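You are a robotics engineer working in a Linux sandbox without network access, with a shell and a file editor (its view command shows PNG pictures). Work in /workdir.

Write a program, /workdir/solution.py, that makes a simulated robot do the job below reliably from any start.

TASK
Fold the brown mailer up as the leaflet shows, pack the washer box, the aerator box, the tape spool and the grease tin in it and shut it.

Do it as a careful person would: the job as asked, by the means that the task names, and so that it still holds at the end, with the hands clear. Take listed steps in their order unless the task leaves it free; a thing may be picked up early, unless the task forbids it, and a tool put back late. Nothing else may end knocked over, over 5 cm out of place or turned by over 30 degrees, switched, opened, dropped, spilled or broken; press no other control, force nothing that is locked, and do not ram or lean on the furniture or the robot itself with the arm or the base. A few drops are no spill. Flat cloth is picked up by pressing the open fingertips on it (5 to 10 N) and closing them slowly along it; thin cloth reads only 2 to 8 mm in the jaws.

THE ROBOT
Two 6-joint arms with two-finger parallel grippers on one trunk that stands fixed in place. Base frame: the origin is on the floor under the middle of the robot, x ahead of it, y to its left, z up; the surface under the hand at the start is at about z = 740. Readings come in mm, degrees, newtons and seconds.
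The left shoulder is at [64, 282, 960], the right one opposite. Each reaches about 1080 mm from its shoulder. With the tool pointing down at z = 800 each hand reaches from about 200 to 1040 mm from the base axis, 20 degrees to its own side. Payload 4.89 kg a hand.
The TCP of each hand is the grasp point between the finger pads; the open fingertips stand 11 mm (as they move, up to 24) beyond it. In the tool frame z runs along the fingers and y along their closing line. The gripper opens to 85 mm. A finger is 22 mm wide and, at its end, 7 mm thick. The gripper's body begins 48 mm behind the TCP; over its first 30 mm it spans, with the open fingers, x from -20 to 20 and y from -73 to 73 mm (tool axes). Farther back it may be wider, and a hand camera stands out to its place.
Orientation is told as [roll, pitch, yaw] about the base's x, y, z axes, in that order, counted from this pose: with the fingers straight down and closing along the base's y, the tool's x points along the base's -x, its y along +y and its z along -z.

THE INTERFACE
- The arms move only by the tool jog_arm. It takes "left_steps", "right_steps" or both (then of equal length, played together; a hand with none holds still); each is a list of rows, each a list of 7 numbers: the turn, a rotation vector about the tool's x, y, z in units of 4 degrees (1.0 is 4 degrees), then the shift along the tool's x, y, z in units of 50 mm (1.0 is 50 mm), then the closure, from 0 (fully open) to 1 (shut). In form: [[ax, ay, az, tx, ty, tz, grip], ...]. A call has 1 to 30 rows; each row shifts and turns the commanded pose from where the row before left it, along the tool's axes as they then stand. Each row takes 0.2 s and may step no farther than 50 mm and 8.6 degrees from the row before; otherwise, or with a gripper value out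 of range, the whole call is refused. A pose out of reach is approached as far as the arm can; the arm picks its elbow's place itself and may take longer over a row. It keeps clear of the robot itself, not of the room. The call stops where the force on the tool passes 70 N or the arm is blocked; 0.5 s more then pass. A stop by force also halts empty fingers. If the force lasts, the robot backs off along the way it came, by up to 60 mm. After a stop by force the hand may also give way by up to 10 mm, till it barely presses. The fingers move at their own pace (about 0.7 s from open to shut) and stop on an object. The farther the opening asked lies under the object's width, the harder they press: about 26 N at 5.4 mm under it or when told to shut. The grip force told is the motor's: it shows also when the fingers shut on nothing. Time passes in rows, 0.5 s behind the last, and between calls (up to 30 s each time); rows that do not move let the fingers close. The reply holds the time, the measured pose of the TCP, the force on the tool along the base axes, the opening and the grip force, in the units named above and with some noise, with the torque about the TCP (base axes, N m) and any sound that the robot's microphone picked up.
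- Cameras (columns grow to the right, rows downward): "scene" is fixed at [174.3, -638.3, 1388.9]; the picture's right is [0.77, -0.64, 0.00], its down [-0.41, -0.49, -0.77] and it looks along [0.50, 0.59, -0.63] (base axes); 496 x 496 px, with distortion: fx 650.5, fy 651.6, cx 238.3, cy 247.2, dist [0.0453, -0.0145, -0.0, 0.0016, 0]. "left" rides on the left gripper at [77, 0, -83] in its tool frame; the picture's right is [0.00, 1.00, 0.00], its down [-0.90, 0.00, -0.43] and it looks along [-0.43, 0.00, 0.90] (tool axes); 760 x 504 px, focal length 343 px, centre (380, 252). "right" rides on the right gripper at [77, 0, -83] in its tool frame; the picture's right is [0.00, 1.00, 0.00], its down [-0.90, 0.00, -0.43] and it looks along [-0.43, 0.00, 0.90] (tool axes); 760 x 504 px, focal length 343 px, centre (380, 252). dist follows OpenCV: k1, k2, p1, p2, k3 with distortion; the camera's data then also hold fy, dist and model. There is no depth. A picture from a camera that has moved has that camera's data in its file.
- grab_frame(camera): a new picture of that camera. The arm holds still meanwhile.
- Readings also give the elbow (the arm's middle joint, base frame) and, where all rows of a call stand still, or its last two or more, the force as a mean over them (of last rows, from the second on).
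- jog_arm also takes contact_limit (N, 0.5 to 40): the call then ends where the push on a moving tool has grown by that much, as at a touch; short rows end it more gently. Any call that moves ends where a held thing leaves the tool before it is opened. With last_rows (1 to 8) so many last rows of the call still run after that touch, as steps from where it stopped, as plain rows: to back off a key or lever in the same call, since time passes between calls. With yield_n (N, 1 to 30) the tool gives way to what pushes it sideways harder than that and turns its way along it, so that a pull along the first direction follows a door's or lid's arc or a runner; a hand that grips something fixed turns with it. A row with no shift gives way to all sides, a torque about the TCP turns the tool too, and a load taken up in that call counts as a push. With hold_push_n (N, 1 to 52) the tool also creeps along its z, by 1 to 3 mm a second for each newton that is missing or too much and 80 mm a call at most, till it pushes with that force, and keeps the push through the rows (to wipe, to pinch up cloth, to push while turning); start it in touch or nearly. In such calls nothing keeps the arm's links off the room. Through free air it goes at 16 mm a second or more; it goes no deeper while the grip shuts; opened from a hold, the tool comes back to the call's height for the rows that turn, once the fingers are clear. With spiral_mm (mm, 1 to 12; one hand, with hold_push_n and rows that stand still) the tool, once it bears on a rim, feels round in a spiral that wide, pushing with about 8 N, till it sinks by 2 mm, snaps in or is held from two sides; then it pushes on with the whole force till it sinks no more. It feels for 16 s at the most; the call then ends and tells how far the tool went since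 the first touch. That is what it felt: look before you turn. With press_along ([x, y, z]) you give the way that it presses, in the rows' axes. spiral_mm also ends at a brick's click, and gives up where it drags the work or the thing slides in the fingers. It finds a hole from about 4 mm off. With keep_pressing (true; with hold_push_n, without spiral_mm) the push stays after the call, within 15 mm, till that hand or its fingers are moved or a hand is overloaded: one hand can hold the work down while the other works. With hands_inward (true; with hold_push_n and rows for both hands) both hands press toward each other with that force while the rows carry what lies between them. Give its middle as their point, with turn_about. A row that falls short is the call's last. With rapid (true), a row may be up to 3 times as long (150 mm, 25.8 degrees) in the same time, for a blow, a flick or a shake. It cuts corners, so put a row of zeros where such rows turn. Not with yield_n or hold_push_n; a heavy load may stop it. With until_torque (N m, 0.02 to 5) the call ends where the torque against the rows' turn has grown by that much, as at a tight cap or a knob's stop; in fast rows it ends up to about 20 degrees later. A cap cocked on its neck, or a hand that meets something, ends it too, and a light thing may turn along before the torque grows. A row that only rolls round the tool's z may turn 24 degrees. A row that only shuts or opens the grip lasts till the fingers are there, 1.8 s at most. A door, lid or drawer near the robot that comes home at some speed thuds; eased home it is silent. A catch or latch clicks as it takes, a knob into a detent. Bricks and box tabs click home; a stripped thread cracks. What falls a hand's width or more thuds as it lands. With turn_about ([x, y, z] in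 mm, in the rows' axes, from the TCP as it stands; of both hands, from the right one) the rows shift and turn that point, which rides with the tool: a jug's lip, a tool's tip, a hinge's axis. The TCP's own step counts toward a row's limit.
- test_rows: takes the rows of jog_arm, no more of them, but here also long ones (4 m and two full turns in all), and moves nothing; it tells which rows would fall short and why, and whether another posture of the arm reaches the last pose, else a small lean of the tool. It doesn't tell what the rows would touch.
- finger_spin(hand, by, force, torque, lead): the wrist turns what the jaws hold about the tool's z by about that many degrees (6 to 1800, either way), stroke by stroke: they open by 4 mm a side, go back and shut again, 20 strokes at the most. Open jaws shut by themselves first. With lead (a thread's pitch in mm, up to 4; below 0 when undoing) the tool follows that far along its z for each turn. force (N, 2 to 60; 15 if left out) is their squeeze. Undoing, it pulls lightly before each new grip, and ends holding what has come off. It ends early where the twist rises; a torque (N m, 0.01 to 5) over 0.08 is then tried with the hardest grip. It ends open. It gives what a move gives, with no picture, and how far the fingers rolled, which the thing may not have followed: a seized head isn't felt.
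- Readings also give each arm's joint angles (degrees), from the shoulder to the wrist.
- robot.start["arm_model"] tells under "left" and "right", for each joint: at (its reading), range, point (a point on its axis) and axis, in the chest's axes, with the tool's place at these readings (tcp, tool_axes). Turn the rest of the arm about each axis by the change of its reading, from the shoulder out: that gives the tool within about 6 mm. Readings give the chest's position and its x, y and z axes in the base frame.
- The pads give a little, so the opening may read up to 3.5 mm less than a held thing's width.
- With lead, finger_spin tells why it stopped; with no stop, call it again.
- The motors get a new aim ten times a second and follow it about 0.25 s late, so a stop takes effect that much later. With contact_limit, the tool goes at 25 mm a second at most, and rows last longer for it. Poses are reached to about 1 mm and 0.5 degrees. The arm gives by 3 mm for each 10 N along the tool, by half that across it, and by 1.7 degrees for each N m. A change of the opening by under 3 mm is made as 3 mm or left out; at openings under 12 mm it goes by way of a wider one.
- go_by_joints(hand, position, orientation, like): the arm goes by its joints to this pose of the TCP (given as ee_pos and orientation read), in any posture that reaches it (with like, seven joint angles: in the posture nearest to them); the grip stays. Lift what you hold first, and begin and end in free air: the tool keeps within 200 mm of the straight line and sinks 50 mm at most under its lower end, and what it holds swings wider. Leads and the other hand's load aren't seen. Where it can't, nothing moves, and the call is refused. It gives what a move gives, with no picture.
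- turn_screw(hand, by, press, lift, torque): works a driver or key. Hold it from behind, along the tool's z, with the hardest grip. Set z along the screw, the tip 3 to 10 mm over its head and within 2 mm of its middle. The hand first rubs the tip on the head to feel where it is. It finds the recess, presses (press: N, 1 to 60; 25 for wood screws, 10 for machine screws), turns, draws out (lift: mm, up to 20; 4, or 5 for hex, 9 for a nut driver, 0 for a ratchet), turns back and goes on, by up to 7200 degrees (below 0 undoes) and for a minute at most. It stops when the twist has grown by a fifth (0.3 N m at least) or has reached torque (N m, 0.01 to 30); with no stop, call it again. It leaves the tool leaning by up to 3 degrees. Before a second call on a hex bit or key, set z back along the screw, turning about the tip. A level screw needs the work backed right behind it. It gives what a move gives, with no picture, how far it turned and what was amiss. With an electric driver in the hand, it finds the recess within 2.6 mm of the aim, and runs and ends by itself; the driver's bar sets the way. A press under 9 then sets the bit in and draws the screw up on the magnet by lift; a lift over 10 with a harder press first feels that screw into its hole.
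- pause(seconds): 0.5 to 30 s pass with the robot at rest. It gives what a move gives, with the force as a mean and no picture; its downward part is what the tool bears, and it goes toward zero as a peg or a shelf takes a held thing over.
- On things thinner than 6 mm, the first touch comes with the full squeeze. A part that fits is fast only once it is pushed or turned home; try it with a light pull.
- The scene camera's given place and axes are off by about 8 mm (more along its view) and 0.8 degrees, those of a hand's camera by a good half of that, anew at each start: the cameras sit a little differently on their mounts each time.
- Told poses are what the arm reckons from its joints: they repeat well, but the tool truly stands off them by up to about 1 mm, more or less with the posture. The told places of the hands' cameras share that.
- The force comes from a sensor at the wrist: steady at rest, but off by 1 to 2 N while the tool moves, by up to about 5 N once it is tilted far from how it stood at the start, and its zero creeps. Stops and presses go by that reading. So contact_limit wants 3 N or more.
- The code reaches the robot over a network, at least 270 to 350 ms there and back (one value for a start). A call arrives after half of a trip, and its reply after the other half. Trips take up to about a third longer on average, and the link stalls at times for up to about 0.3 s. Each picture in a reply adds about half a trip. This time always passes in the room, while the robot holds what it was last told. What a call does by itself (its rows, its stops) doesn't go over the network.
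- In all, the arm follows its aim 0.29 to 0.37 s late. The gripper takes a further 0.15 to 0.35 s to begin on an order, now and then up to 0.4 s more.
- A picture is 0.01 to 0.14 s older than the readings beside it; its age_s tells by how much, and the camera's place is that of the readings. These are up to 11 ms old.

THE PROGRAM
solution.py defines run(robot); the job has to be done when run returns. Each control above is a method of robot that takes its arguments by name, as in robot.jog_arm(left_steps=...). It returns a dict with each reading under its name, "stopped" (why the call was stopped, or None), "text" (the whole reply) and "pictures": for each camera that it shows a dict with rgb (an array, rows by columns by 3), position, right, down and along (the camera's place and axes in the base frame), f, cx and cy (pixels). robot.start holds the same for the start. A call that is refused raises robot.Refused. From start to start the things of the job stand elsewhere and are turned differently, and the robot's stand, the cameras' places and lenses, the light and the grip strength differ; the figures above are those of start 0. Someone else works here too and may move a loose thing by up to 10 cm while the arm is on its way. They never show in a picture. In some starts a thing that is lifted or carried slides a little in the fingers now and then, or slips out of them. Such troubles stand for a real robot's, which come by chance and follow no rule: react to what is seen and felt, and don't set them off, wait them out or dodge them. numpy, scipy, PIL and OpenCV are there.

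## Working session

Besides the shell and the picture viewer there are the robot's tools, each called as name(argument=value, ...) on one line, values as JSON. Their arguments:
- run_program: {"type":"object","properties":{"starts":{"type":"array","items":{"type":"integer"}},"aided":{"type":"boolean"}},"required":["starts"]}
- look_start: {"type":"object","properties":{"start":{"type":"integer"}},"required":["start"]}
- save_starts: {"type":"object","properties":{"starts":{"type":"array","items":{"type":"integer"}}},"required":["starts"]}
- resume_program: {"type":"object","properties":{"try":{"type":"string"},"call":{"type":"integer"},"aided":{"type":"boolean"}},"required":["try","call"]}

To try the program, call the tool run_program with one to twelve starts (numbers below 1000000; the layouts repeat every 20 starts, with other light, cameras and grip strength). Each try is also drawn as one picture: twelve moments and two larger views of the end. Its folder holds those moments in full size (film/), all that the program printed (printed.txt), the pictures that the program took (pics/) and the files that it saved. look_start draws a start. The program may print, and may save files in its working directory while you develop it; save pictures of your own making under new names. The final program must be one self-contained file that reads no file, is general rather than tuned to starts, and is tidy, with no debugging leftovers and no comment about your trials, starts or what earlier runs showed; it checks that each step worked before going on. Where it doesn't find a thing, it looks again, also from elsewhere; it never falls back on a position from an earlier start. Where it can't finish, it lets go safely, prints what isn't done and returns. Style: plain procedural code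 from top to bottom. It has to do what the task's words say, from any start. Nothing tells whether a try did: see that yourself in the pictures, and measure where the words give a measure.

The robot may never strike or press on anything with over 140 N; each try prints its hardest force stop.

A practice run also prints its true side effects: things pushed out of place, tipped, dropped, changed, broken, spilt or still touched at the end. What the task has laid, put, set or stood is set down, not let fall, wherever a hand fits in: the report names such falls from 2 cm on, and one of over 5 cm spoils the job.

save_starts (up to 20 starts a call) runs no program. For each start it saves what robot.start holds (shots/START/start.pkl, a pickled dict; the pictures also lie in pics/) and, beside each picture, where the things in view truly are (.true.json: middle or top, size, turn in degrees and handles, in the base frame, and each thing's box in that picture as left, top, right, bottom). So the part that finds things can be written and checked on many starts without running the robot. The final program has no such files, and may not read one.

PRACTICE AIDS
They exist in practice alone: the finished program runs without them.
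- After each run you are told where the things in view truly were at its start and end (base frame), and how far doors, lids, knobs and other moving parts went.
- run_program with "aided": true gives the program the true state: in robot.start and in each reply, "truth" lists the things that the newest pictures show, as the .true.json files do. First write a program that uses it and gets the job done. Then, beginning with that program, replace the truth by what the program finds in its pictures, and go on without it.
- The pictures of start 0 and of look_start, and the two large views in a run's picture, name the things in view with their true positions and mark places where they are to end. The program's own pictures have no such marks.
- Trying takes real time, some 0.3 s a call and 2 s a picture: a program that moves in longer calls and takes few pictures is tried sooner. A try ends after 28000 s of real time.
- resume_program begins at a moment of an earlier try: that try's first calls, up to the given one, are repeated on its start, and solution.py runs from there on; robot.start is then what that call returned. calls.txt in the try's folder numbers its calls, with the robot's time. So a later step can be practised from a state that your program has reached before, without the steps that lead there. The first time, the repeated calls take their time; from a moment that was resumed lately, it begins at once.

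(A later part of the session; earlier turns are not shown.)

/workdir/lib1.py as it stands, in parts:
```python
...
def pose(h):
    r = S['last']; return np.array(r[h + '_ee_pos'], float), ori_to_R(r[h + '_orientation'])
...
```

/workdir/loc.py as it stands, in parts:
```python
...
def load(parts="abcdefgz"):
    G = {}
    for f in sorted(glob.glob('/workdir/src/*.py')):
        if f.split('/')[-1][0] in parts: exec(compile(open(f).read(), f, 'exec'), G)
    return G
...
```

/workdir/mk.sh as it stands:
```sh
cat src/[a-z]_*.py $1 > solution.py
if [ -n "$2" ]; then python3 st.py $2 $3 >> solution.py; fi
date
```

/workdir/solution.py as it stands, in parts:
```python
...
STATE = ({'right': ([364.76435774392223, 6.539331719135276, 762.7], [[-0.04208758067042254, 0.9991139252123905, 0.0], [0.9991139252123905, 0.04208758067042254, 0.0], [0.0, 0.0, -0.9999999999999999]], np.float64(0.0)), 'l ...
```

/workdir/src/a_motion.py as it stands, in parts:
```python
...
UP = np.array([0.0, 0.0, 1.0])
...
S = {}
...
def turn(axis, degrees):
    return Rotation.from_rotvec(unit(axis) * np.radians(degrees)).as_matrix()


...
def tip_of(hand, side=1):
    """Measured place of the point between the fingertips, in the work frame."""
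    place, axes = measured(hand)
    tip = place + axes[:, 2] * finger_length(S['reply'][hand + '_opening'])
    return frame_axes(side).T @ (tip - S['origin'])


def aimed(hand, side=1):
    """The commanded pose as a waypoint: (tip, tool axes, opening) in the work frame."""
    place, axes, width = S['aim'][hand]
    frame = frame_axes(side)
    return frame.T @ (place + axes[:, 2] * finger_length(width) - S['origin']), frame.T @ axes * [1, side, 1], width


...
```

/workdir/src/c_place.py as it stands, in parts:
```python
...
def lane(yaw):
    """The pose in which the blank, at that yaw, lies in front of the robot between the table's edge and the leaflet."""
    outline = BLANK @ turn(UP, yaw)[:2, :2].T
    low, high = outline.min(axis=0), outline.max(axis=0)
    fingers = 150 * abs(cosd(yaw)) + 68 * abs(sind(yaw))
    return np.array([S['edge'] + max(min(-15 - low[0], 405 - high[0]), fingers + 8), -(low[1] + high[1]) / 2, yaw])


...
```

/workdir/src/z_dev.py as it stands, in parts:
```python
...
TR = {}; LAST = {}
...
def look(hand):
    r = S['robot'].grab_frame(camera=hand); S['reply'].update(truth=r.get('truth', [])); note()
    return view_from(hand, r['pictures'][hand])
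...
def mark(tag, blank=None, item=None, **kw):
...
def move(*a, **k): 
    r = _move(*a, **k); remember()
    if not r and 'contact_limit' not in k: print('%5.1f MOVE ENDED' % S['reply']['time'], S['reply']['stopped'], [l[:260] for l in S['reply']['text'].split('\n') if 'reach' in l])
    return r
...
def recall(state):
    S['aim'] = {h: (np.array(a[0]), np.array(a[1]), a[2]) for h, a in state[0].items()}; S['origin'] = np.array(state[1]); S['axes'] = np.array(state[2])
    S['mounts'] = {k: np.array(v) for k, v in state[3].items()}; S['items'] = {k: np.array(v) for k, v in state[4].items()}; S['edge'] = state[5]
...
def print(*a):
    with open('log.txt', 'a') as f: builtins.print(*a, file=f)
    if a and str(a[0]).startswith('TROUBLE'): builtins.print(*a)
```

```bash
cd /workdir && cat runs/029_start42/log.txt; cat runs/028_start26/log.txt; cat tools.py mont.py st.py
```

```text
 44.7 calibrated 0.95 [[-1.7, -2.0, -1.5, -0.4, -0.3, 0.4], [6.0, -1.6, -2.0, -0.5, -0.1, 0.2]]  (719 131 346) err -2 -1 -0.1
 44.7 edge 530.4  | -132 721 y76.0 t0
 44.7 saw 0.4 wash (582 260 74) err -2 1 -1.1
 44.7 saw 0.3 aera (616 -90 59) err -1 -1 -1.1
 44.7 saw 0.4 tape (929 355 6) err -0 0 0.0
 44.7 saw 0.3 grea (663 -361 2) err -1 1 -0.0
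 50.0 saw 0.2 grea (663 -362 4) err -1 -0 -0.0
 58.7 gripped 41.5  | -132 721 y76.0 t0
 67.3 set aside  | -132 721 y76.0 t0
 67.3 saw 0.3 grea (605 -411 2) err -2 0 -0.0
 72.5 saw 0.3 tape (927 356 -0) err -2 1 0.0
 80.3 gripped 49.6  | -132 721 y76.0 t0
 90.7 set aside  | -132 721 y76.0 t0
 90.7 saw 0.4 tape (604 439 -1) err -2 0 0.0
 94.0 saw 0.4 wash (583 259 75) err -1 0 -0.3
102.4 gripped 58.1  | -132 721 y76.0 t0
111.8 set aside  | -132 721 y76.0 t0
111.8 saw 0.5 wash (680 439 91) err -1 -0 0.7
115.7 saw 0.3 aera (616 -89 59) err -1 0 -0.5
122.9 gripped 50.0  | -132 721 y76.0 t0
133.3 set aside  | -132 721 y76.0 t0
133.3 saw 0.3 aera (710 -411 90) err -1 0 -0.3
137.4 blank 0.94  (720 132 346) err -1 -0 -0.0
142.8 hover 0.55  (720 130 -14) err -1 -2 -0.1
155.8 slid     rF[1 -2 4]e2  | 639 -1 y-88.0 t0
161.0 blank 0.95  (637 -0 272) err -2 1 -0.3
165.1 hover 0.58  (638 -1 -88) err -1 -0 -0.2
171.0 slid     rF[2 -1 3]e1  | 599 -1 y-89.0 t0
176.5 blank 0.94  (597 -1 270) err -2 0 -0.6
176.5 placed    | 0 2 y0.6 t0
182.2 tilted   lF[0 1 2]e3 FW=-4 | 0 1 y0.6 t7
184.1 under    RLW=-2 | -3 -3 y1.6 t9
187.3 held     lF[1 -0 19]e7 rF[1 1 -1]e1 BW=6 FW=-1 LBE=3 LFE=4 LOW=4 L=5 | -4 -2 y1.6 t4
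194.1 over     lF[1 1 18]e7 rF[1 0 17]e6 BW=64 LBE=0 LLW=-8 LOW=0 L=139 RLW=-9 | -3 7 y5.6 t0
203.0 waited   lF[0 0 18]e7 rF[1 -0 16]e6  | -3 7 y5.6 t0
208.9 free     lF[1 0 18]e7 BW=29 FW=0 LFE=1 LLW=-1 L=86 | -4 10 y6.6 t0
TROUBLE the mailer does not look as it should
import numpy as np, cv2, json
from PIL import Image
def load(f):
    d=json.load(open(f.replace('.png','.json')))
    p={k:(np.array(v) if isinstance(v,list) else v) for k,v in d.items()}
    p['rgb']=np.array(Image.open(f).convert('RGB')); return p
def project(p,X):
    d=X-p['position']; z=d@p['along']; x=(d@p['right'])/z; y=(d@p['down'])/z
    if 'dist' in p:
        k1,k2,p1,p2,k3=p['dist']; r2=x*x+y*y; k=1+k1*r2+k2*r2**2+k3*r2**3
        x,y=x*k+2*p1*x*y+p2*(r2+2*x*x), y*k+p1*(r2+2*y*y)+2*p2*x*y
    return np.stack([p['cx']+p['f']*x,p['cy']+p.get('fy',p['f'])*y],-1),z
def ortho(p,c,yaw,z,ur,vr,s):
    u=np.arange(ur[0],ur[1],1/s); v=np.arange(vr[1],vr[0],-1/s)
    U,V=np.meshgrid(u,v); a=np.radians(yaw)
    X=np.stack([c[0]+U*np.cos(a)-V*np.sin(a),c[1]+U*np.sin(a)+V*np.cos(a),U*0+z],-1)
    px,d=project(p,X); px[d<1]=-100
    return cv2.remap(p['rgb'],px[...,0].astype('f4')-.5,px[...,1].astype('f4')-.5,cv2.INTER_CUBIC)
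def grid(im,ur,vr,s,step=20):
    im=im.copy(); ov=im.copy()
    for u in range(int(np.ceil(ur[0]/step))*step,ur[1],step):
        x=int((u-ur[0])*s); cv2.line(ov,(x,0),(x,im.shape[0]),(0,255,255),1); cv2.putText(im,str(u),(x+2,12),0,.4,(255,255,0))
    for v in range(int(np.ceil(vr[0]/step))*step,vr[1],step):
        y=int((vr[1]-v)*s); cv2.line(ov,(0,y),(im.shape[1],y),(0,255,255),1); cv2.putText(im,str(v),(2,y-2),0,.4,(255,255,0))
    return cv2.addWeighted(im,.8,ov,.2,0)
import sys,numpy as np
from PIL import Image, ImageDraw
def mont(files,cols,out,flip=False,scale=1.0,label=True):
    ims=[]
    for f in files:
        im=Image.open(f).convert('RGB')
        if flip: im=im.rotate(180)
        if scale!=1: im=im.resize((int(im.width*scale),int(im.height*scale)),Image.LANCZOS)
        if label: ImageDraw.Draw(im).text((3,3),f.split('/')[-1],fill=(255,255,0))
        ims.append(im)
    w=max(i.width for i in ims);h=max(i.height for i in ims)
    rows=(len(ims)+cols-1)//cols
    M=Image.new('RGB',(w*cols,h*rows))
    for k,im in enumerate(ims): M.paste(im,((k%cols)*w,(k//cols)*h))
    M.save(out)
if __name__=='__main__':
    mont(sys.argv[4:],int(sys.argv[1]),'v/a.png',flip=sys.argv[2]=='f',scale=float(sys.argv[3]))
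import sys, pickle, glob
d = glob.glob('/workdir/runs/%s*' % sys.argv[1])[0]; call = int(sys.argv[2])
t = [float(l.split()[1]) for l in open(d + '/calls.txt') if int(l.split()[0]) == call][0]
ST = pickle.load(open(d + '/states.pkl', 'rb')); k = max(k for k in ST if k <= t + .11)
print('STATE = ' + repr(ST[k])); print(d, t, k, file=sys.stderr)cat: runs/028_start26/log.txt: No such file or directory
```

```bash
cd /workdir && sed -n 78,135p runs/029_start46/calls.txt | cut -c1-200; ls runs/029_start46/pics | grep png | tr '\n' ' '; ls runs/029_start46/film
```

```text
78 156.5 s jog_arm
79 158.0 s jog_arm
80 161.0 s jog_arm
81 161.4 s grab_frame
82 162.0 s grab_frame
83 166.8 s jog_arm
84 167.2 s grab_frame
85 167.8 s grab_frame
86 170.5 s jog_arm
87 176.0 s jog_arm
88 177.4 s jog_arm
89 180.0 s jog_arm
90 180.4 s grab_frame
91 181.0 s grab_frame
92 184.5 s jog_arm
93 184.8 s grab_frame
94 185.4 s grab_frame
95 188.1 s jog_arm
96 189.9 s jog_arm
97 191.4 s jog_arm
98 194.1 s jog_arm
99 194.4 s grab_frame
100 195.0 s grab_frame
101 198.6 s jog_arm
102 198.9 s grab_frame
103 199.5 s grab_frame
104 202.2 s jog_arm
105 204.8 s jog_arm
106 206.3 s jog_arm
107 208.9 s jog_arm
108 209.3 s grab_frame
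109 209.8 s grab_frame
110 213.3 s jog_arm
111 213.7 s grab_frame
112 214.3 s grab_frame
113 217.1 s jog_arm
114 219.7 s jog_arm
115 221.4 s jog_arm
116 223.0 s jog_arm
117 225.4 s jog_arm
118 225.8 s grab_frame
119 226.3 s grab_frame
120 229.8 s jog_arm
121 230.2 s grab_frame
122 230.7 s grab_frame
123 233.5 s jog_arm
124 236.1 s jog_arm
125 237.8 s jog_arm
126 239.3 s jog_arm
127 241.7 s jog_arm
128 242.1 s grab_frame
129 242.6 s grab_frame
130 247.4 s jog_arm
131 249.5 s jog_arm
132 252.7 s jog_arm
133 259.6 s jog_arm
134 268.5 s pause
135 273.8 s jog_arm
000_left.png 000_right.png 000_scene.png 002_right.png 003_left.png 006_right.png 007_left.png 011_right.png 013_right.png 016_right.png 020_left.png 022_left.png 025_left.png 029_right.png 042_right.png 044_left.png 057_left.png 060_left.png 073_left.png 075_right.png 087_right.png 090_right.png 091_left.png 093_right.png 094_left.png 102_right.png 103_left.png 106_right.png 107_left.png 113_right.png 114_left.png 116_right.png 117_left.png 123_right.png 124_left.png 127_right.png 128_left.png 133_right.png 135_left.png 137_right.png 138_left.png 145_right.png 146_left.png 148_right.png 149_left.png 156_right.png 157_left.png 167_right.png 00_0s.png
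01_25s.png
02_52s.png
03_64s.png
04_83s.png
05_103s.png
06_123s.png
07_149s.png
08_176s.png
09_199s.png
10_233s.png
11_279s.png
```

```bash
cd /workdir && python3 mont.py 2 n 1 runs/029_start46/film/08_176s.png runs/029_start46/pics/106_right.png runs/029_start46/pics/107_left.png runs/029_start46/pics/113_right.png
```

```text
(no output)
```

View /workdir/v/a.png

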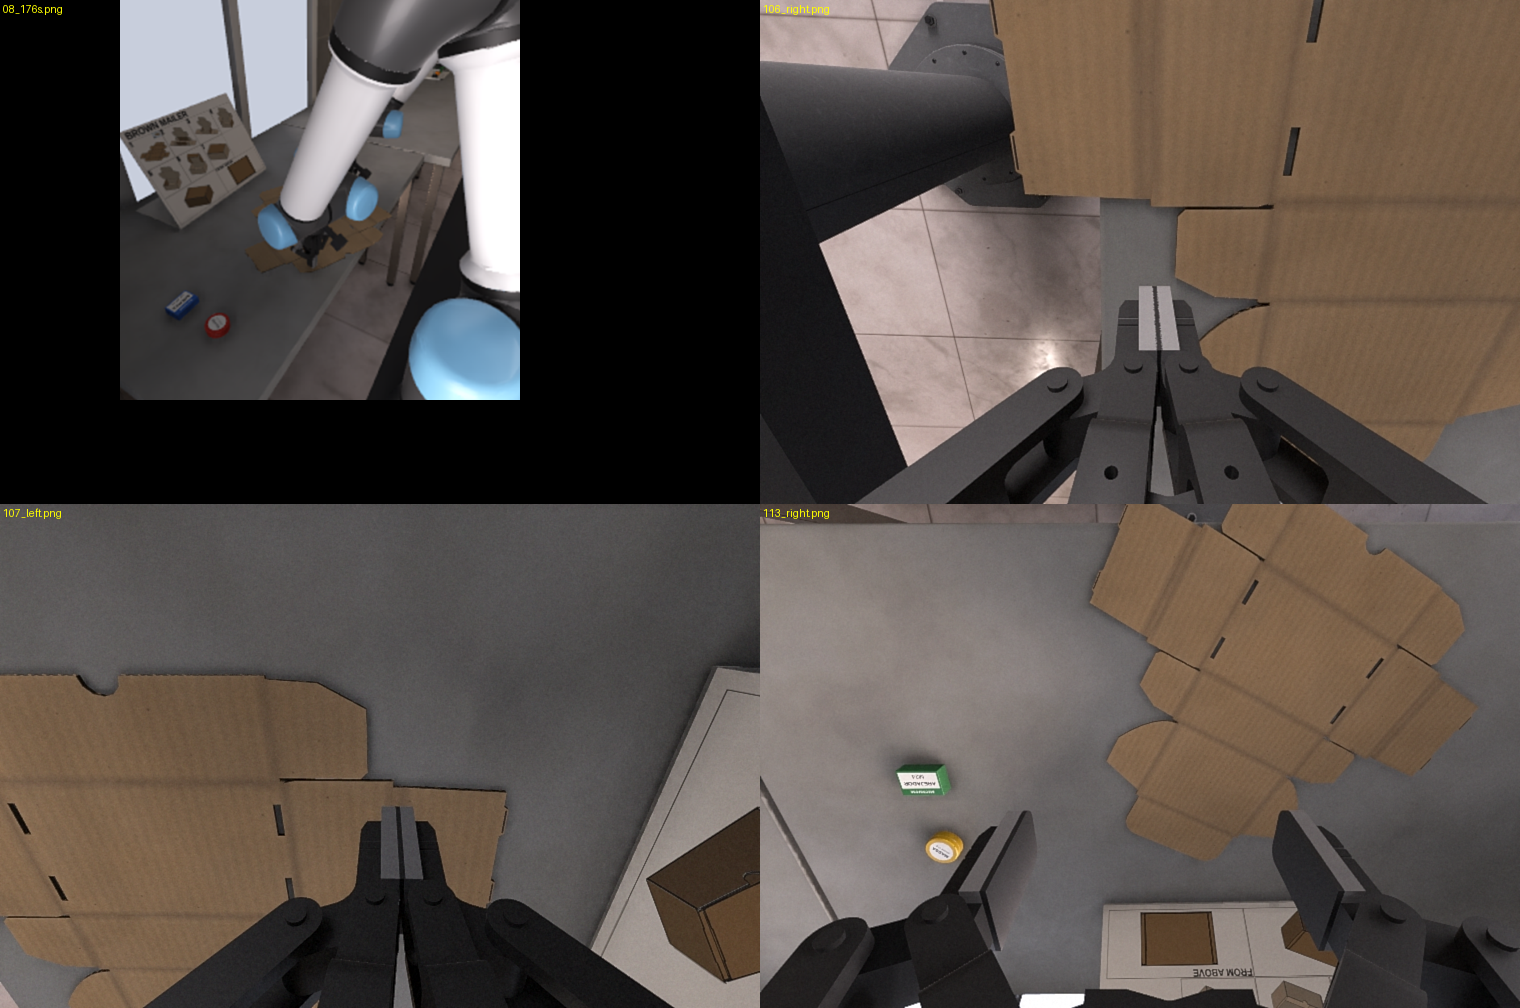

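```bash
cd /workdir && cat > r8.py <<'EOF'
def main():
    recall(STATE)
    R0, L0 = aimed('right'), aimed('left')
    c0 = (R0[0] + L0[0]) / 2; y0 = -177.5
    def at(w, pose):
        T = turn(UP, pose[2] - y0)
        return (np.array([pose[0], pose[1], c0[2]]) + T @ (w[0] - c0), T @ w[1], 0)
    def go(yaws, **k):
        ok = move(work=[at(R0, lane(y)) for y in yaws], hold=[at(L0, lane(y)) for y in yaws], **k)
        r = S['reply']; F = [np.round(r[h + '_ft_force']) for h in ('right', 'left')]
        tips = [tip_of(h).round(1) for h in ('right', 'left')]
        look('right'); t = TR['brown mailer']
        mark('%d %s lane %s blank %s %s tips %s F %s' % (yaws[-1], ok, lane(yaws[-1]).round(), t['centre'], t['yaw'], tips, F)); return ok
    print(c0, R0, L0)
    go(np.arange(-176, -139, 3))
    for y in range(-137, -100, 3):
        if not go([y], contact_limit=20): break
EOF
sh mk.sh r8.py 029_start46 86; python3 - <<'EOF'
import json,glob
for s in range(20):
    f=glob.glob('/workdir/shots/%d/pics/*scene.true.json'%s) or glob.glob('/workdir/shots/%d/**/*.true.json'%s,recursive=True)
    T={}
    for g in glob.glob('/workdir/shots/%d/**/*.true.json'%s,recursive=True):
        d=json.load(open(g)); d=d if isinstance(d,list) else d.get('things',d)
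        for t in d: T[t['name']]=t
    print(s,[(n,T[n].get('centre'),T[n].get('yaw'),T[n].get('size') if 'leaf' in n else '') for n in T if n=='brown mailer' or 'leaf' in n])
EOF
```

```text
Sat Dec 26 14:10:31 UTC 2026
0 [('brown mailer', [657.0, 6.0, 741.0], -167.0, '')]
1 [('brown mailer', [659.0, -92.0, 741.0], -46.0, '')]
2 [('brown mailer', [721.0, 132.0, 741.0], -14.0, '')]
3 [('brown mailer', [641.0, 78.0, 741.0], -102.0, '')]
4 [('brown mailer', [561.0, 174.0, 741.0], -91.0, '')]
5 [('brown mailer', [505.0, 31.0, 741.0], -59.0, '')]
6 [('brown mailer', [542.0, 30.0, 741.0], 125.0, '')]
7 [('brown mailer', [738.0, 195.0, 741.0], 45.0, '')]
8 [('brown mailer', [531.0, -25.0, 741.0], -45.0, '')]
9 [('brown mailer', [591.0, -40.0, 741.0], 137.0, '')]
10 [('brown mailer', [620.0, 70.0, 741.0], -144.0, '')]
11 [('brown mailer', [555.0, -45.0, 741.0], -95.0, '')]
12 [('brown mailer', [504.0, 53.0, 741.0], -102.0, '')]
13 [('brown mailer', [619.0, -80.0, 741.0], -70.0, '')]
14 [('brown mailer', [521.0, 36.0, 741.0], -84.0, '')]
15 [('brown mailer', [716.0, -15.0, 741.0], -144.0, '')]
16 [('brown mailer', [566.0, 129.0, 741.0], 58.0, '')]
17 [('brown mailer', [554.0, -9.0, 741.0], 160.0, '')]
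18 [('brown mailer', [599.0, -7.0, 741.0], -19.0, '')]
19 [('brown mailer', [674.0, 83.0, 741.0], 96.0, '')]/workdir/runs/029_start46 170.5 170.5
```

resume_program(try="029_start46", call=86, aided=true)

```text
start 46: the program ran to its end; ended at 203 s after 28 calls; force stops 0; side effects: parcel left front ear is still touched; picture: runs/031_start46/film.png
truly, at the start (base frame, mm): brown mailer middle [542.0, 30.0, 741.0], turned 125.0 degrees; washer box middle [525.0, 336.0, 749.0], turned 104.0 degrees; brown mailer inside top [539.0, 27.0, 743.0], turned 125.0 degrees; aerator box middle [424.0, -351.0, 749.0], turned -123.0 degrees; tape spool middle [399.0, 278.0, 748.0], turned -19.0 degrees; grease tin middle [591.0, -258.0, 748.0], turned -134.0 degrees; brown mailer left inner wall middle [650.0, -126.0, 741.0], turned to 0.0 degrees (shut 90.0, open 0.0); brown mailer right front ear middle [550.0, 170.0, 741.0], turned to -0.0 degrees (shut 90.0, open 0.0); brown mailer left wall top middle [630.0, -97.0, 741.0], turned to 0.0 degrees (shut 90.0, open 0.0); brown mailer front wall middle [614.0, 80.0, 741.0], turned to 0.0 degrees (shut 90.0, open 0.0); brown mailer left outer wall middle [610.0, -69.0, 741.0], turned to -0.0 degrees (shut 90.0, open 0.0); brown mailer left back ear middle [534.0, -110.0, 741.0], turned to 0.0 degrees (shut 90.0, open 0.0); mailer leaflet middle [910.0, 10.0, 873.0], turned -89.0 degrees; brown mailer left lid wing middle [456.0, -152.0, 741.0], turned to 0.0 degrees (shut 90.0, open 0.0); brown mailer right outer wall middle [473.0, 128.0, 741.0], turned to -0.0 degrees (shut 90.0, open 0.0); brown mailer right wall top middle [454.0, 157.0, 741.0], turned to 0.0 degrees (shut 90.0, open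 0.0)
truly, at the end (base frame, mm): brown mailer middle [442.0, 12.0, 742.0], turned -111.0 degrees; washer box middle [595.0, 410.0, 749.0], turned 90.0 degrees; brown mailer inside top [446.0, 11.0, 743.0], turned -111.0 degrees; tape spool middle [492.0, 410.0, 748.0], turned -19.0 degrees; brown mailer left front ear middle [400.0, 146.0, 741.0], turned to -0.1 degrees (shut 90.0, open 0.0); brown mailer right back ear middle [484.0, -121.0, 742.0], turned to 0.1 degrees (shut 90.0, open 0.0); brown mailer right lid wing middle [570.0, -143.0, 742.0], turned to 0.0 degrees (shut 90.0, open 0.0); brown mailer left outer wall middle [484.0, 125.0, 742.0], turned to 0.0 degrees (shut 90.0, open 0.0); brown mailer left wall top middle [496.0, 157.0, 742.0], turned to 0.0 degrees (shut 90.0, open 0.0); brown mailer right wall top middle [387.0, -133.0, 742.0], turned to 0.0 degrees (shut 90.0, open 0.0); brown mailer right outer wall middle [400.0, -100.0, 742.0], turned to -0.0 degrees (shut 90.0, open 0.0); brown mailer right inner wall middle [375.0, -165.0, 742.0], turned to 0.0 degrees (shut 90.0, open 0.0); brown mailer left inner wall middle [509.0, 189.0, 742.0], turned to 0.0 degrees (shut 90.0, open 0.0); brown mailer front wall middle [360.0, 43.0, 742.0], turned to 0.0 degrees (shut 90.0, open 0.0); brown mailer back wall middle [524.0, -19.0, 742.0], turned to -0.0 degrees (shut 90.0, open 0.0); brown mailer lid middle [605.0, -49.0, 742.0], turned to 0.0 degrees (shut 90.0, open 0.0)
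truly, parts that move: brown mailer left inner wall turns from 90 (shut) to 0 (open) degrees: 0 at the start, 0 to 0 on the way, 0 at the end; brown mailer right front ear turns from 90 (shut) to 0 (open) degrees: -0 at the start, -0 to -0 on the way, -0 at the end; brown mailer left wall top turns from 90 (shut) to 0 (open) degrees: 0 at the start, 0 to 0 on the way, 0 at the end; brown mailer front wall turns from 90 (shut) to 0 (open) degrees: 0 at the start, 0 to 0 on the way, 0 at the end; brown mailer left outer wall turns from 90 (shut) to 0 (open) degrees: -0 at the start, -0 to -0 on the way, 0 at the end; brown mailer left back ear turns from 90 (shut) to 0 (open) degrees: 0 at the start, 0 to 0 on the way, 0 at the end; brown mailer left lid wing turns from 90 (shut) to 0 (open) degrees: 0 at the start, 0 to 0 on the way, 0 at the end; brown mailer right outer wall turns from 90 (shut) to 0 (open) degrees: -0 at the start, -0 to -0 on the way, -0 at the end
```

```bash
cd /workdir && cat runs/031_start46/log.txt | sed 's/array//g' | cut -c1-330 | tail -14; ls runs/031_start46/pics | tail -4
```

```text
174.2 -140 True lane [ 503.   38. -140.] blank [506.0, 48.0, 742.0] -147.0 tips [([ 4.361e+02, -1.094e+02,  4.000e-01]), ([571.1, 187.1,   3. ])] F [([-1.,  1.,  2.]), ([2., 1., 7.])] lF[2 1 7]e4 rF[-1 1 2]e2  | 506 48 y-147.0 t0
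176.5 -137 True lane [ 496.   32. -137.] blank [498.0, 41.0, 742.0] -144.0 tips [([ 4.365e+02, -1.197e+02,  1.000e-01]), ([556. , 183.1,   3. ])] F [([-0.,  2.,  3.]), ([ 3., -0.,  6.])] lF[3 -0 6]e4 rF[-0 2 3]e1  | 498 41 y-144.0 t0
178.6 -134 True lane [ 492.   25. -134.] blank [493.0, 35.0, 742.0] -141.0 tips [([ 4.402e+02, -1.295e+02,  1.000e-01]), ([543.6, 179.1,   3. ])] F [([-1.,  1.,  3.]), ([2., 1., 7.])] lF[2 1 7]e4 rF[-1 1 3]e1  | 493 35 y-141.0 t0
180.7 -131 True lane [ 488.   17. -131.] blank [490.0, 29.0, 742.0] -139.0 tips [([ 445.6, -139.2,    0. ]), ([532.2, 174.3,   2.8])] F [([-1.,  1.,  3.]), ([2., 0., 6.])] lF[2 0 6]e4 rF[-1 1 3]e1  | 490 29 y-139.0 t0
182.8 -128 True lane [ 484.   13. -128.] blank [485.0, 24.0, 742.0] -136.0 tips [([ 4.494e+02, -1.465e+02,  2.000e-01]), ([519.9, 171.6,   2.9])] F [([-1.,  1.,  4.]), ([ 3., -1.,  7.])] lF[3 -1 7]e4 rF[-1 1 4]e2  | 485 24 y-136.0 t0
185.0 -125 True lane [ 480.    8. -125.] blank [480.0, 20.0, 742.0] -133.0 tips [([ 4.536e+02, -1.524e+02,  2.000e-01]), ([507.6, 168.2,   3. ])] F [([-0.,  2.,  3.]), ([2., 0., 7.])] lF[2 0 7]e4 rF[-0 2 3]e1  | 480 20 y-133.0 t0
187.3 -122 True lane [ 476.    3. -122.] blank [476.0, 16.0, 742.0] -130.0 tips [([ 457.4, -158.2,    0. ]), ([494.5, 165.1,   2.9])] F [([-1.,  1.,  3.]), ([1., 1., 7.])] lF[1 1 7]e4 rF[-1 1 3]e1  | 476 16 y-130.0 t0
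189.5 -119 True lane [ 471.   -0. -119.] blank [470.0, 13.0, 742.0] -128.0 tips [([ 4.608e+02, -1.619e+02,  2.000e-01]), ([481.2, 162.7,   2.9])] F [([-2.,  2.,  3.]), ([ 3., -0.,  7.])] lF[3 -0 7]e4 rF[-2 2 3]e1  | 470 13 y-128.0 t0
191.7 -116 True lane [ 465.   -0. -116.] blank [464.0, 12.0, 742.0] -125.0 tips [([ 463.7, -163. ,    0. ]), ([467.2, 162.1,   2.9])] F [([-2., -1.,  3.]), ([ 3., -1.,  9.])] lF[3 -1 9]e4 rF[-2 -1 3]e2  | 464 12 y-125.0 t0
193.8 -113 True lane [ 460.   -0. -113.] blank [458.0, 12.0, 742.0] -122.0 tips [([ 4.665e+02, -1.631e+02,  1.000e-01]), ([453.1, 162.1,   2.8])] F [([-2., -1.,  2.]), ([ 3., -0.,  7.])] lF[3 -0 7]e4 rF[-2 -1 2]e2  | 458 12 y-122.0 t0
196.0 -110 True lane [ 454.   -0. -110.] blank [453.0, 12.0, 742.0] -119.0 tips [([ 4.696e+02, -1.624e+02,  2.000e-01]), ([439.1, 161.6,   3.1])] F [([-2., -1.,  3.]), ([ 4., -1.,  9.])] lF[4 -1 9]e4 rF[-2 -1 3]e2  | 453 12 y-119.0 t0
198.3 -107 True lane [ 447.   -0. -107.] blank [446.0, 12.0, 742.0] -116.0 tips [([ 4.712e+02, -1.618e+02,  2.000e-01]), ([423.6, 161. ,   2.9])] F [([-2., -1.,  3.]), ([ 3., -1.,  8.])] lF[3 -1 8]e4 rF[-2 -1 3]e2  | 446 12 y-116.0 t0
200.4 -104 True lane [ 444.   -0. -104.] blank [442.0, 12.0, 742.0] -114.0 tips [([ 476.2, -159.6,    0. ]), ([412.4, 159.3,   2.8])] F [([-2., -2.,  3.]), ([2., 2., 8.])] lF[2 2 8]e4 rF[-2 -2 3]e1  | 442 12 y-114.0 t0
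202.7 -101 True lane [ 444.   -0. -101.] blank [442.0, 12.0, 742.0] -111.0 tips [([ 4.839e+02, -1.576e+02,  1.000e-01]), ([403.5, 157.4,   3.1])] F [([-2., -1.,  4.]), ([2., 0., 8.])] lF[2 0 8]e4 rF[-2 -1 4]e2  | 442 12 y-111.0 t0
139_right.json
139_right.png
141_right.json
141_right.png
```

```bash
cd /workdir && head -12 runs/031_start46/log.txt | cut -c1-400; cat runs/031_start46/printed.txt | head; ls runs/031_start46/pics | head -8; cat runs/031_start46/pics/*left.json | head -30; sed -n 84,92p runs/031_start46/calls.txt
```

```text
[507.47641112  82.91340992  -1.        ] (array([364.76435774,   6.53933172,  -1.        ]), array([[-0.04208758,  0.99911393,  0.        ],
       [ 0.99911393,  0.04208758,  0.        ],
       [ 0.        ,  0.        , -1.        ]]), np.float64(0.0)) (array([650.18846449, 159.28748813,  -1.        ]), array([[-0.04208758,  0.99911393,  0.        ],
       [ 0.99911393,  0.04208758,  0.        ],
       [ 0.        ,  0.        , -1.        ]]), np.float64(0.0))
174.2 -140 True lane [ 503.   38. -140.] blank [506.0, 48.0, 742.0] -147.0 tips [array([ 4.361e+02, -1.094e+02,  4.000e-01]), array([571.1, 187.1,   3. ])] F [array([-1.,  1.,  2.]), array([2., 1., 7.])] lF[2 1 7]e4 rF[-1 1 2]e2  | 506 48 y-147.0 t0
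176.5 -137 True lane [ 496.   32. -137.] blank [498.0, 41.0, 742.0] -144.0 tips [array([ 4.365e+02, -1.197e+02,  1.000e-01]), array([556. , 183.1,   3. ])] F [array([-0.,  2.,  3.]), array([ 3., -0.,  6.])] lF[3 -0 6]e4 rF[-0 2 3]e1  | 498 41 y-144.0 t0
178.6 -134 True lane [ 492.   25. -134.] blank [493.0, 35.0, 742.0] -141.0 tips [array([ 4.402e+02, -1.295e+02,  1.000e-01]), array([543.6, 179.1,   3. ])] F [array([-1.,  1.,  3.]), array([2., 1., 7.])] lF[2 1 7]e4 rF[-1 1 3]e1  | 493 35 y-141.0 t0
180.7 -131 True lane [ 488.   17. -131.] blank [490.0, 29.0, 742.0] -139.0 tips [array([ 445.6, -139.2,    0. ]), array([532.2, 174.3,   2.8])] F [array([-1.,  1.,  3.]), array([2., 0., 6.])] lF[2 0 6]e4 rF[-1 1 3]e1  | 490 29 y-139.0 t0
182.8 -128 True lane [ 484.   13. -128.] blank [485.0, 24.0, 742.0] -136.0 tips [array([ 4.494e+02, -1.465e+02,  2.000e-01]), array([519.9, 171.6,   2.9])] F [array([-1.,  1.,  4.]), array([ 3., -1.,  7.])] lF[3 -1 7]e4 rF[-1 1 4]e2  | 485 24 y-136.0 t0
185.0 -125 True lane [ 480.    8. -125.] blank [480.0, 20.0, 742.0] -133.0 tips [array([ 4.536e+02, -1.524e+02,  2.000e-01]), array([507.6, 168.2,   3. ])] F [array([-0.,  2.,  3.]), array([2., 0., 7.])] lF[2 0 7]e4 rF[-0 2 3]e1  | 480 20 y-133.0 t0
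187.3 -122 True lane [ 476.    3. -122.] blank [476.0, 16.0, 742.0] -130.0 tips [array([ 457.4, -158.2,    0. ]), array([494.5, 165.1,   2.9])] F [array([-1.,  1.,  3.]), array([1., 1., 7.])] lF[1 1 7]e4 rF[-1 1 3]e1  | 476 16 y-130.0 t0
112_right.json
112_right.png
114_right.json
114_right.png
117_right.json
117_right.png
119_right.json
119_right.png
84 167.2 s grab_frame
85 167.8 s grab_frame
86 170.5 s jog_arm
87 174.2 s jog_arm
88 174.6 s grab_frame
89 176.5 s jog_arm
90 176.8 s grab_frame
91 178.6 s jog_arm
92 178.9 s grab_framecat: 'runs/031_start46/pics/*left.json': No such file or directory
```

View /workdir/runs/031_start46/film.png

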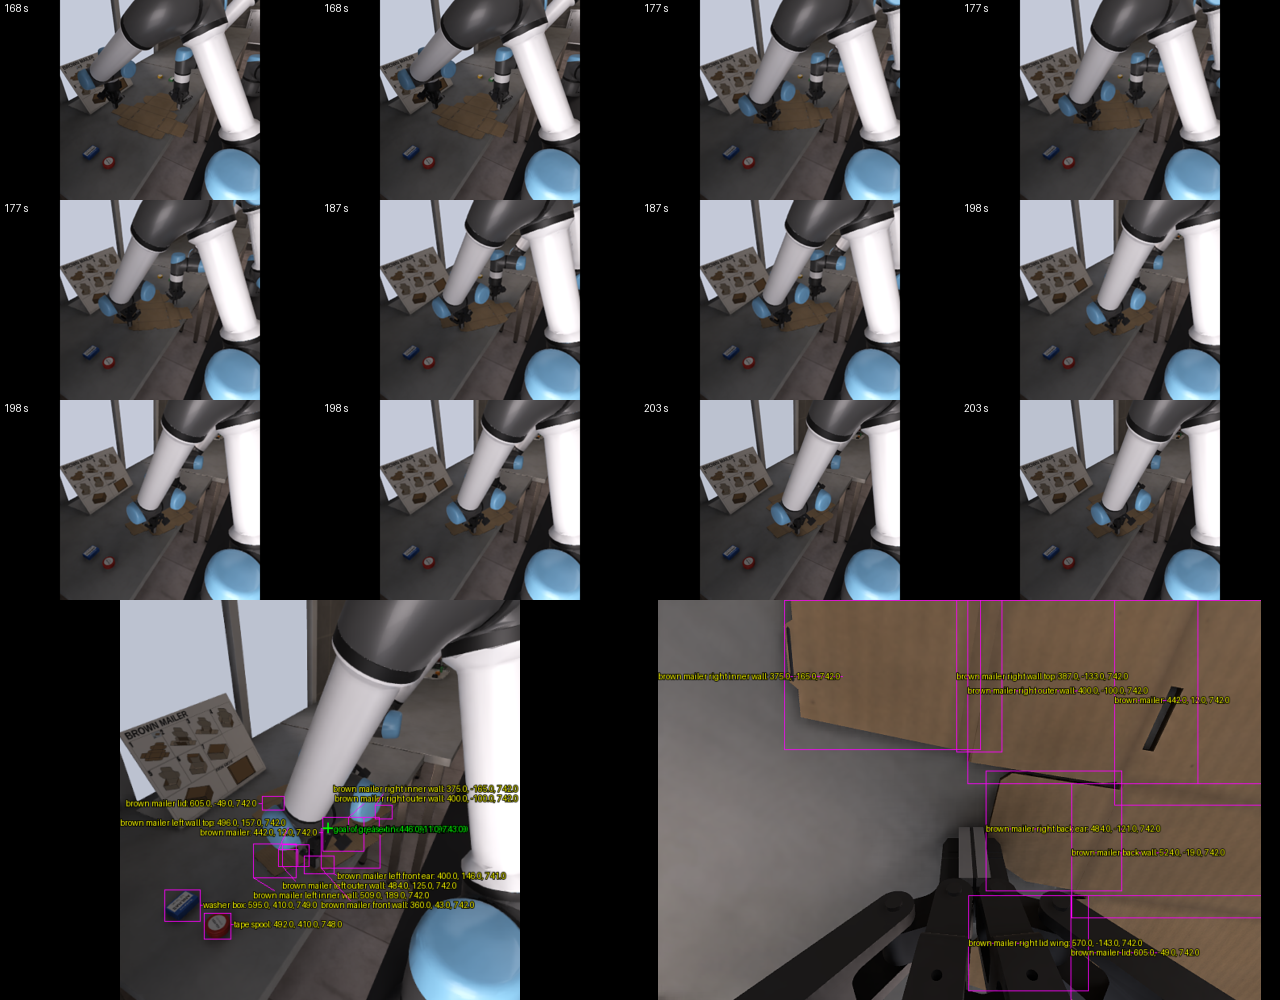

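```bash
cd /workdir && cat > r8.py <<'EOF'
def main():
    recall(STATE)
    R0, L0 = aimed('right'), aimed('left')
    c0 = (R0[0] + L0[0]) / 2; y0 = -177.5
    def at(w, pose):
        T = turn(UP, pose[2] - y0)
        return (np.array([pose[0], pose[1], c0[2]]) + T @ (w[0] - c0), T @ w[1], 0)
    def tell(y):
        r = S['reply']; F = [np.round(r[h + '_ft_force']).tolist() for h in ('right', 'left')]
        look('left'); t = TR['brown mailer']
        tips = [((tip_of(h) - np.array([*t['centre'][:2], 0])) @ turn(UP, t['yaw'])).round(1).tolist() for h in ('right', 'left')]
        print('%d lane %s blank %s %s tips %s F %s' % (y, lane(y).round(), t['centre'], t['yaw'], tips, F))
    tell(-178); look('right')
    for y in range(-176, -160, 3):
        move(work=[at(R0, lane(y))], hold=[at(L0, lane(y))]); tell(y)
EOF
sh mk.sh r8.py 029_start46 86
```

```text
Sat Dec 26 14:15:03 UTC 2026/workdir/runs/029_start46 170.5 170.5
```

resume_program(try="029_start46", call=86, aided=true)

```text
start 46: the program ran to its end; ended at 183 s after 14 calls; force stops 0; side effects: parcel left front ear is still touched; parcel right back ear is still touched; picture: runs/032_start46/film.png
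truly, at the start (base frame, mm): brown mailer middle [542.0, 30.0, 741.0], turned 125.0 degrees; washer box middle [525.0, 336.0, 749.0], turned 104.0 degrees; brown mailer inside top [539.0, 27.0, 743.0], turned 125.0 degrees; aerator box middle [424.0, -351.0, 749.0], turned -123.0 degrees; tape spool middle [399.0, 278.0, 748.0], turned -19.0 degrees; grease tin middle [591.0, -258.0, 748.0], turned -134.0 degrees; brown mailer left inner wall middle [650.0, -126.0, 741.0], turned to 0.0 degrees (shut 90.0, open 0.0); brown mailer right front ear middle [550.0, 170.0, 741.0], turned to -0.0 degrees (shut 90.0, open 0.0); brown mailer left wall top middle [630.0, -97.0, 741.0], turned to 0.0 degrees (shut 90.0, open 0.0); brown mailer front wall middle [614.0, 80.0, 741.0], turned to 0.0 degrees (shut 90.0, open 0.0); brown mailer left outer wall middle [610.0, -69.0, 741.0], turned to -0.0 degrees (shut 90.0, open 0.0); brown mailer left back ear middle [534.0, -110.0, 741.0], turned to 0.0 degrees (shut 90.0, open 0.0); mailer leaflet middle [910.0, 10.0, 873.0], turned -89.0 degrees; brown mailer left lid wing middle [456.0, -152.0, 741.0], turned to 0.0 degrees (shut 90.0, open 0.0); brown mailer right outer wall middle [473.0, 128.0, 741.0], turned to -0.0 degrees (shut 90.0, open 0.0); brown mailer right wall top middle [454.0, 157.0, 741.0], turned to 0.0 degrees (shut 90.0, open 0.0)
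truly, at the end (base frame, mm): brown mailer middle [510.0, 75.0, 742.0], turned -163.0 degrees; washer box middle [595.0, 410.0, 749.0], turned 90.0 degrees; brown mailer inside top [511.0, 71.0, 743.0], turned -163.0 degrees; aerator box middle [595.0, -410.0, 749.0], turned -90.0 degrees; tape spool middle [492.0, 410.0, 748.0], turned -19.0 degrees; grease tin middle [700.0, -411.0, 748.0], turned -133.0 degrees; brown mailer right back ear middle [430.0, -40.0, 742.0], turned to 0.0 degrees (shut 90.0, open 0.0); brown mailer left front ear middle [590.0, 190.0, 742.0], turned to 0.0 degrees (shut 90.0, open 0.0); brown mailer left wall top middle [658.0, 120.0, 742.0], turned to 0.0 degrees (shut 90.0, open 0.0); brown mailer left outer wall middle [625.0, 110.0, 742.0], turned to 0.0 degrees (shut 90.0, open 0.0); brown mailer right wall top middle [362.0, 30.0, 742.0], turned to 0.0 degrees (shut 90.0, open 0.0); brown mailer right outer wall middle [396.0, 40.0, 742.0], turned to 0.0 degrees (shut 90.0, open 0.0); brown mailer left inner wall middle [691.0, 130.0, 742.0], turned to 0.0 degrees (shut 90.0, open 0.0); brown mailer right inner wall middle [329.0, 20.0, 742.0], turned to 0.0 degrees (shut 90.0, open 0.0); brown mailer right lid wing middle [466.0, -122.0, 742.0], turned to 0.0 degrees (shut 90.0, open 0.0); brown mailer back wall middle [536.0, -9.0, 742.0], turned to -0.0 degrees (shut 90.0, open 0.0)
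truly, parts that move: brown mailer left inner wall turns from 90 (shut) to 0 (open) degrees: 0 at the start, 0 to 0 on the way, 0 at the end; brown mailer right front ear turns from 90 (shut) to 0 (open) degrees: -0 at the start, -0 to -0 on the way, -0 at the end; brown mailer left wall top turns from 90 (shut) to 0 (open) degrees: 0 at the start, 0 to 0 on the way, 0 at the end; brown mailer front wall turns from 90 (shut) to 0 (open) degrees: 0 at the start, 0 to 0 on the way, 0 at the end; brown mailer left outer wall turns from 90 (shut) to 0 (open) degrees: -0 at the start, -0 to -0 on the way, 0 at the end; brown mailer left back ear turns from 90 (shut) to 0 (open) degrees: 0 at the start, 0 to 0 on the way, 0 at the end; brown mailer left lid wing turns from 90 (shut) to 0 (open) degrees: 0 at the start, 0 to 0 on the way, 0 at the end; brown mailer right outer wall turns from 90 (shut) to 0 (open) degrees: -0 at the start, -0 to -0 on the way, 0 at the end
```

```bash
cd /workdir && cat runs/032_start46/log.txt; ls runs/032_start46/pics | grep png; python3 mont.py 2 n 1 $(ls runs/032_start46/pics/*.png | head -2)
```

```text
-178 lane [ 512.   83. -178.] blank [508.0, 82.0, 742.0] -178.0 tips [[146.1, 71.4, 0.1], [-144.8, -72.5, 0.3]] F [[-2.0, -2.0, 4.0], [1.0, -1.0, 0.0]]
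-176 lane [ 511.   82. -176.] blank [510.0, 82.0, 742.0] -177.0 tips [[144.1, 72.1, 0.1], [-145.1, -73.3, 0.3]] F [[-2.0, 0.0, 3.0], [0.0, -1.0, -1.0]]
-173 lane [ 510.   81. -173.] blank [510.0, 81.0, 741.0] -175.0 tips [[143.3, 75.1, 0.1], [-143.1, -75.7, 0.6]] F [[-2.0, 2.0, 3.0], [1.0, -0.0, 0.0]]
-170 lane [ 509.   79. -170.] blank [509.0, 80.0, 741.0] -172.0 tips [[143.3, 76.5, 0.1], [-144.3, -74.6, 0.4]] F [[-1.0, 1.0, 4.0], [1.0, -1.0, 0.0]]
-167 lane [ 510.   77. -167.] blank [509.0, 78.0, 741.0] -169.0 tips [[143.0, 77.4, 0.0], [-143.3, -74.0, 0.2]] F [[-1.0, 1.0, 3.0], [0.0, -0.0, 0.0]]
-164 lane [ 510.   74. -164.] blank [510.0, 77.0, 742.0] -166.0 tips [[144.1, 78.2, 0.1], [-143.0, -72.6, 0.2]] F [[-1.0, 1.0, 3.0], [0.0, -1.0, -0.0]]
-161 lane [ 511.   71. -161.] blank [510.0, 75.0, 742.0] -163.0 tips [[143.6, 79.8, 0.2], [-144.1, -72.0, 0.8]] F [[-2.0, 1.0, 4.0], [0.0, -1.0, 0.0]]
111_left.png
112_right.png
114_left.png
116_left.png
119_left.png
121_left.png
123_left.png
125_left.png
```

View /workdir/v/a.png

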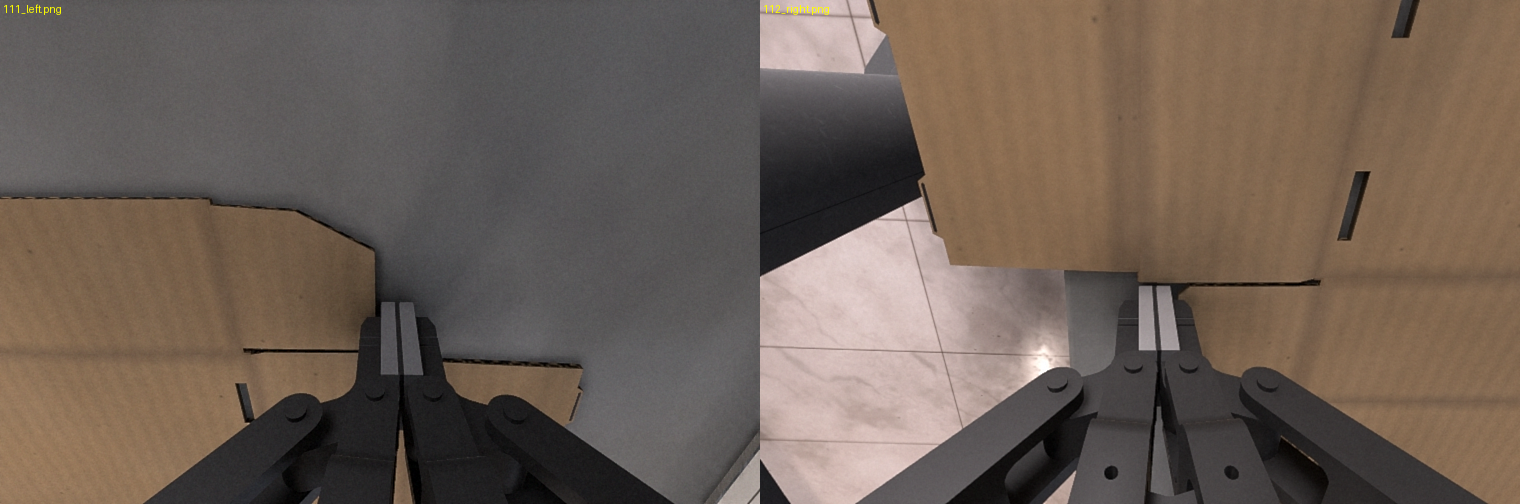

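```bash
cd /workdir && cat > r8.py <<'EOF'
def main():
    recall(STATE)
    R0, L0 = aimed('right'), aimed('left')
    c0 = (R0[0] + L0[0]) / 2; y0 = -117.2
    def at(w, pose):
        T = turn(UP, pose[2] - y0)
        return (np.array([pose[0], pose[1], -3.5]) + T @ (w[0] - c0), T @ w[1], 0)
    def tell(y):
        r = S['reply']; F = [np.round(r[h + '_ft_force']).tolist() for h in ('right', 'left')]
        look('left'); t = TR['brown mailer']
        tips = [((tip_of(h) - np.array([*t['centre'][:2], 0])) @ turn(UP, t['yaw'])).round(1).tolist() for h in ('right', 'left')]
        print('%s blank %s %s tips %s F %s' % (y, t['centre'], t['yaw'], tips, F))
    tell('start')
    p0 = np.array([*c0[:2], y0])
    move(work=[at(R0, p0)], hold=[at(L0, p0)]); tell('down')
    for p in [p0 + (lane(y0) - p0) * k for k in (.25, .5, .75, 1)] + [lane(y) for y in (-112, -106, -100, -95, -90)]:
        ok = move(work=[at(R0, p)], hold=[at(L0, p)], contact_limit=25); tell((ok, p.round()))
        if not ok: look('right'); break
EOF
sh mk.sh r8.py 029_start46 95
```

```text
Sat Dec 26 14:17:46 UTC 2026/workdir/runs/029_start46 188.1 188.1
```

resume_program(try="029_start46", call=95, aided=true)

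```text
start 46: the program ran to its end; ended at 195 s after 8 calls; force stops 2, the hardest at 70 N; side effects: parcel left front ear is still touched; picture: runs/033_start46/film.png
truly, at the start (base frame, mm): brown mailer middle [542.0, 30.0, 741.0], turned 125.0 degrees; washer box middle [525.0, 336.0, 749.0], turned 104.0 degrees; brown mailer inside top [539.0, 27.0, 743.0], turned 125.0 degrees; aerator box middle [424.0, -351.0, 749.0], turned -123.0 degrees; tape spool middle [399.0, 278.0, 748.0], turned -19.0 degrees; grease tin middle [591.0, -258.0, 748.0], turned -134.0 degrees; brown mailer left inner wall middle [650.0, -126.0, 741.0], turned to 0.0 degrees (shut 90.0, open 0.0); brown mailer right front ear middle [550.0, 170.0, 741.0], turned to -0.0 degrees (shut 90.0, open 0.0); brown mailer left wall top middle [630.0, -97.0, 741.0], turned to 0.0 degrees (shut 90.0, open 0.0); brown mailer front wall middle [614.0, 80.0, 741.0], turned to 0.0 degrees (shut 90.0, open 0.0); brown mailer left outer wall middle [610.0, -69.0, 741.0], turned to -0.0 degrees (shut 90.0, open 0.0); brown mailer left back ear middle [534.0, -110.0, 741.0], turned to 0.0 degrees (shut 90.0, open 0.0); mailer leaflet middle [910.0, 10.0, 873.0], turned -89.0 degrees; brown mailer left lid wing middle [456.0, -152.0, 741.0], turned to 0.0 degrees (shut 90.0, open 0.0); brown mailer right outer wall middle [473.0, 128.0, 741.0], turned to -0.0 degrees (shut 90.0, open 0.0); brown mailer right wall top middle [454.0, 157.0, 741.0], turned to 0.0 degrees (shut 90.0, open 0.0)
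truly, at the end (base frame, mm): brown mailer middle [457.0, 16.0, 742.0], turned -118.0 degrees; washer box middle [595.0, 410.0, 749.0], turned 90.0 degrees; brown mailer inside top [461.0, 14.0, 743.0], turned -118.0 degrees; tape spool middle [492.0, 410.0, 748.0], turned -19.0 degrees; brown mailer right back ear middle [481.0, -122.0, 742.0], turned to 0.0 degrees (shut 90.0, open 0.0); brown mailer left front ear middle [433.0, 153.0, 742.0], turned to 0.0 degrees (shut 90.0, open 0.0); brown mailer left wall top middle [530.0, 152.0, 742.0], turned to 0.0 degrees (shut 90.0, open 0.0); brown mailer left outer wall middle [514.0, 121.0, 742.0], turned to 0.0 degrees (shut 90.0, open 0.0); brown mailer right wall top middle [384.0, -121.0, 742.0], turned to 0.0 degrees (shut 90.0, open 0.0); brown mailer right outer wall middle [400.0, -90.0, 742.0], turned to -0.0 degrees (shut 90.0, open 0.0); brown mailer left inner wall middle [547.0, 182.0, 742.0], turned to 0.0 degrees (shut 90.0, open 0.0); brown mailer right inner wall middle [368.0, -151.0, 742.0], turned to 0.0 degrees (shut 90.0, open 0.0); brown mailer right lid wing middle [564.0, -156.0, 742.0], turned to 0.0 degrees (shut 90.0, open 0.0); brown mailer front wall middle [380.0, 57.0, 742.0], turned to 0.0 degrees (shut 90.0, open 0.0); brown mailer back wall middle [535.0, -26.0, 742.0], turned to -0.0 degrees (shut 90.0, open 0.0); brown mailer right front ear middle [329.0, -40.0, 742.0], turned to 0.0 degrees (shut 90.0, open 0.0)
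truly, parts that move: brown mailer left inner wall turns from 90 (shut) to 0 (open) degrees: 0 at the start, 0 to 0 on the way, 0 at the end; brown mailer right front ear turns from 90 (shut) to 0 (open) degrees: -0 at the start, -0 to -0 on the way, 0 at the end; brown mailer left wall top turns from 90 (shut) to 0 (open) degrees: 0 at the start, 0 to 0 on the way, 0 at the end; brown mailer front wall turns from 90 (shut) to 0 (open) degrees: 0 at the start, 0 to 0 on the way, 0 at the end; brown mailer left outer wall turns from 90 (shut) to 0 (open) degrees: -0 at the start, -0 to -0 on the way, 0 at the end; brown mailer left back ear turns from 90 (shut) to 0 (open) degrees: 0 at the start, 0 to 0 on the way, 0 at the end; brown mailer left lid wing turns from 90 (shut) to 0 (open) degrees: 0 at the start, 0 to 0 on the way, 0 at the end; brown mailer right outer wall turns from 90 (shut) to 0 (open) degrees: -0 at the start, -0 to -0 on the way, -0 at the end
```

```bash
cd /workdir && cat runs/033_start46/log.txt
```

```text
start blank [453.0, 24.0, 742.0] -117.0 tips [[147.5, 70.7, 0.1], [-145.7, -69.6, 0.2]] F [[1.0, -4.0, 5.0], [-1.0, -0.0, 3.0]]
down blank [453.0, 24.0, 742.0] -117.0 tips [[147.4, 70.7, 0.1], [-145.7, -69.6, 0.2]] F [[0.0, -5.0, 11.0], [-2.0, 0.0, 9.0]]
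(True, array([ 456.,   18., -117.])) blank [454.0, 21.0, 742.0] -118.0 tips [[145.5, 74.0, 0.1], [-143.4, -69.7, 0.2]] F [[-4.0, 4.0, 11.0], [-5.0, 4.0, 13.0]]
(False, array([ 460.,   12., -117.])) blank [457.0, 16.0, 742.0] -118.0 tips [[145.2, 74.0, 0.3], [-143.5, -68.3, 0.2]] F [[1.0, -1.0, 0.0], [-1.0, -0.0, 3.0]]
```

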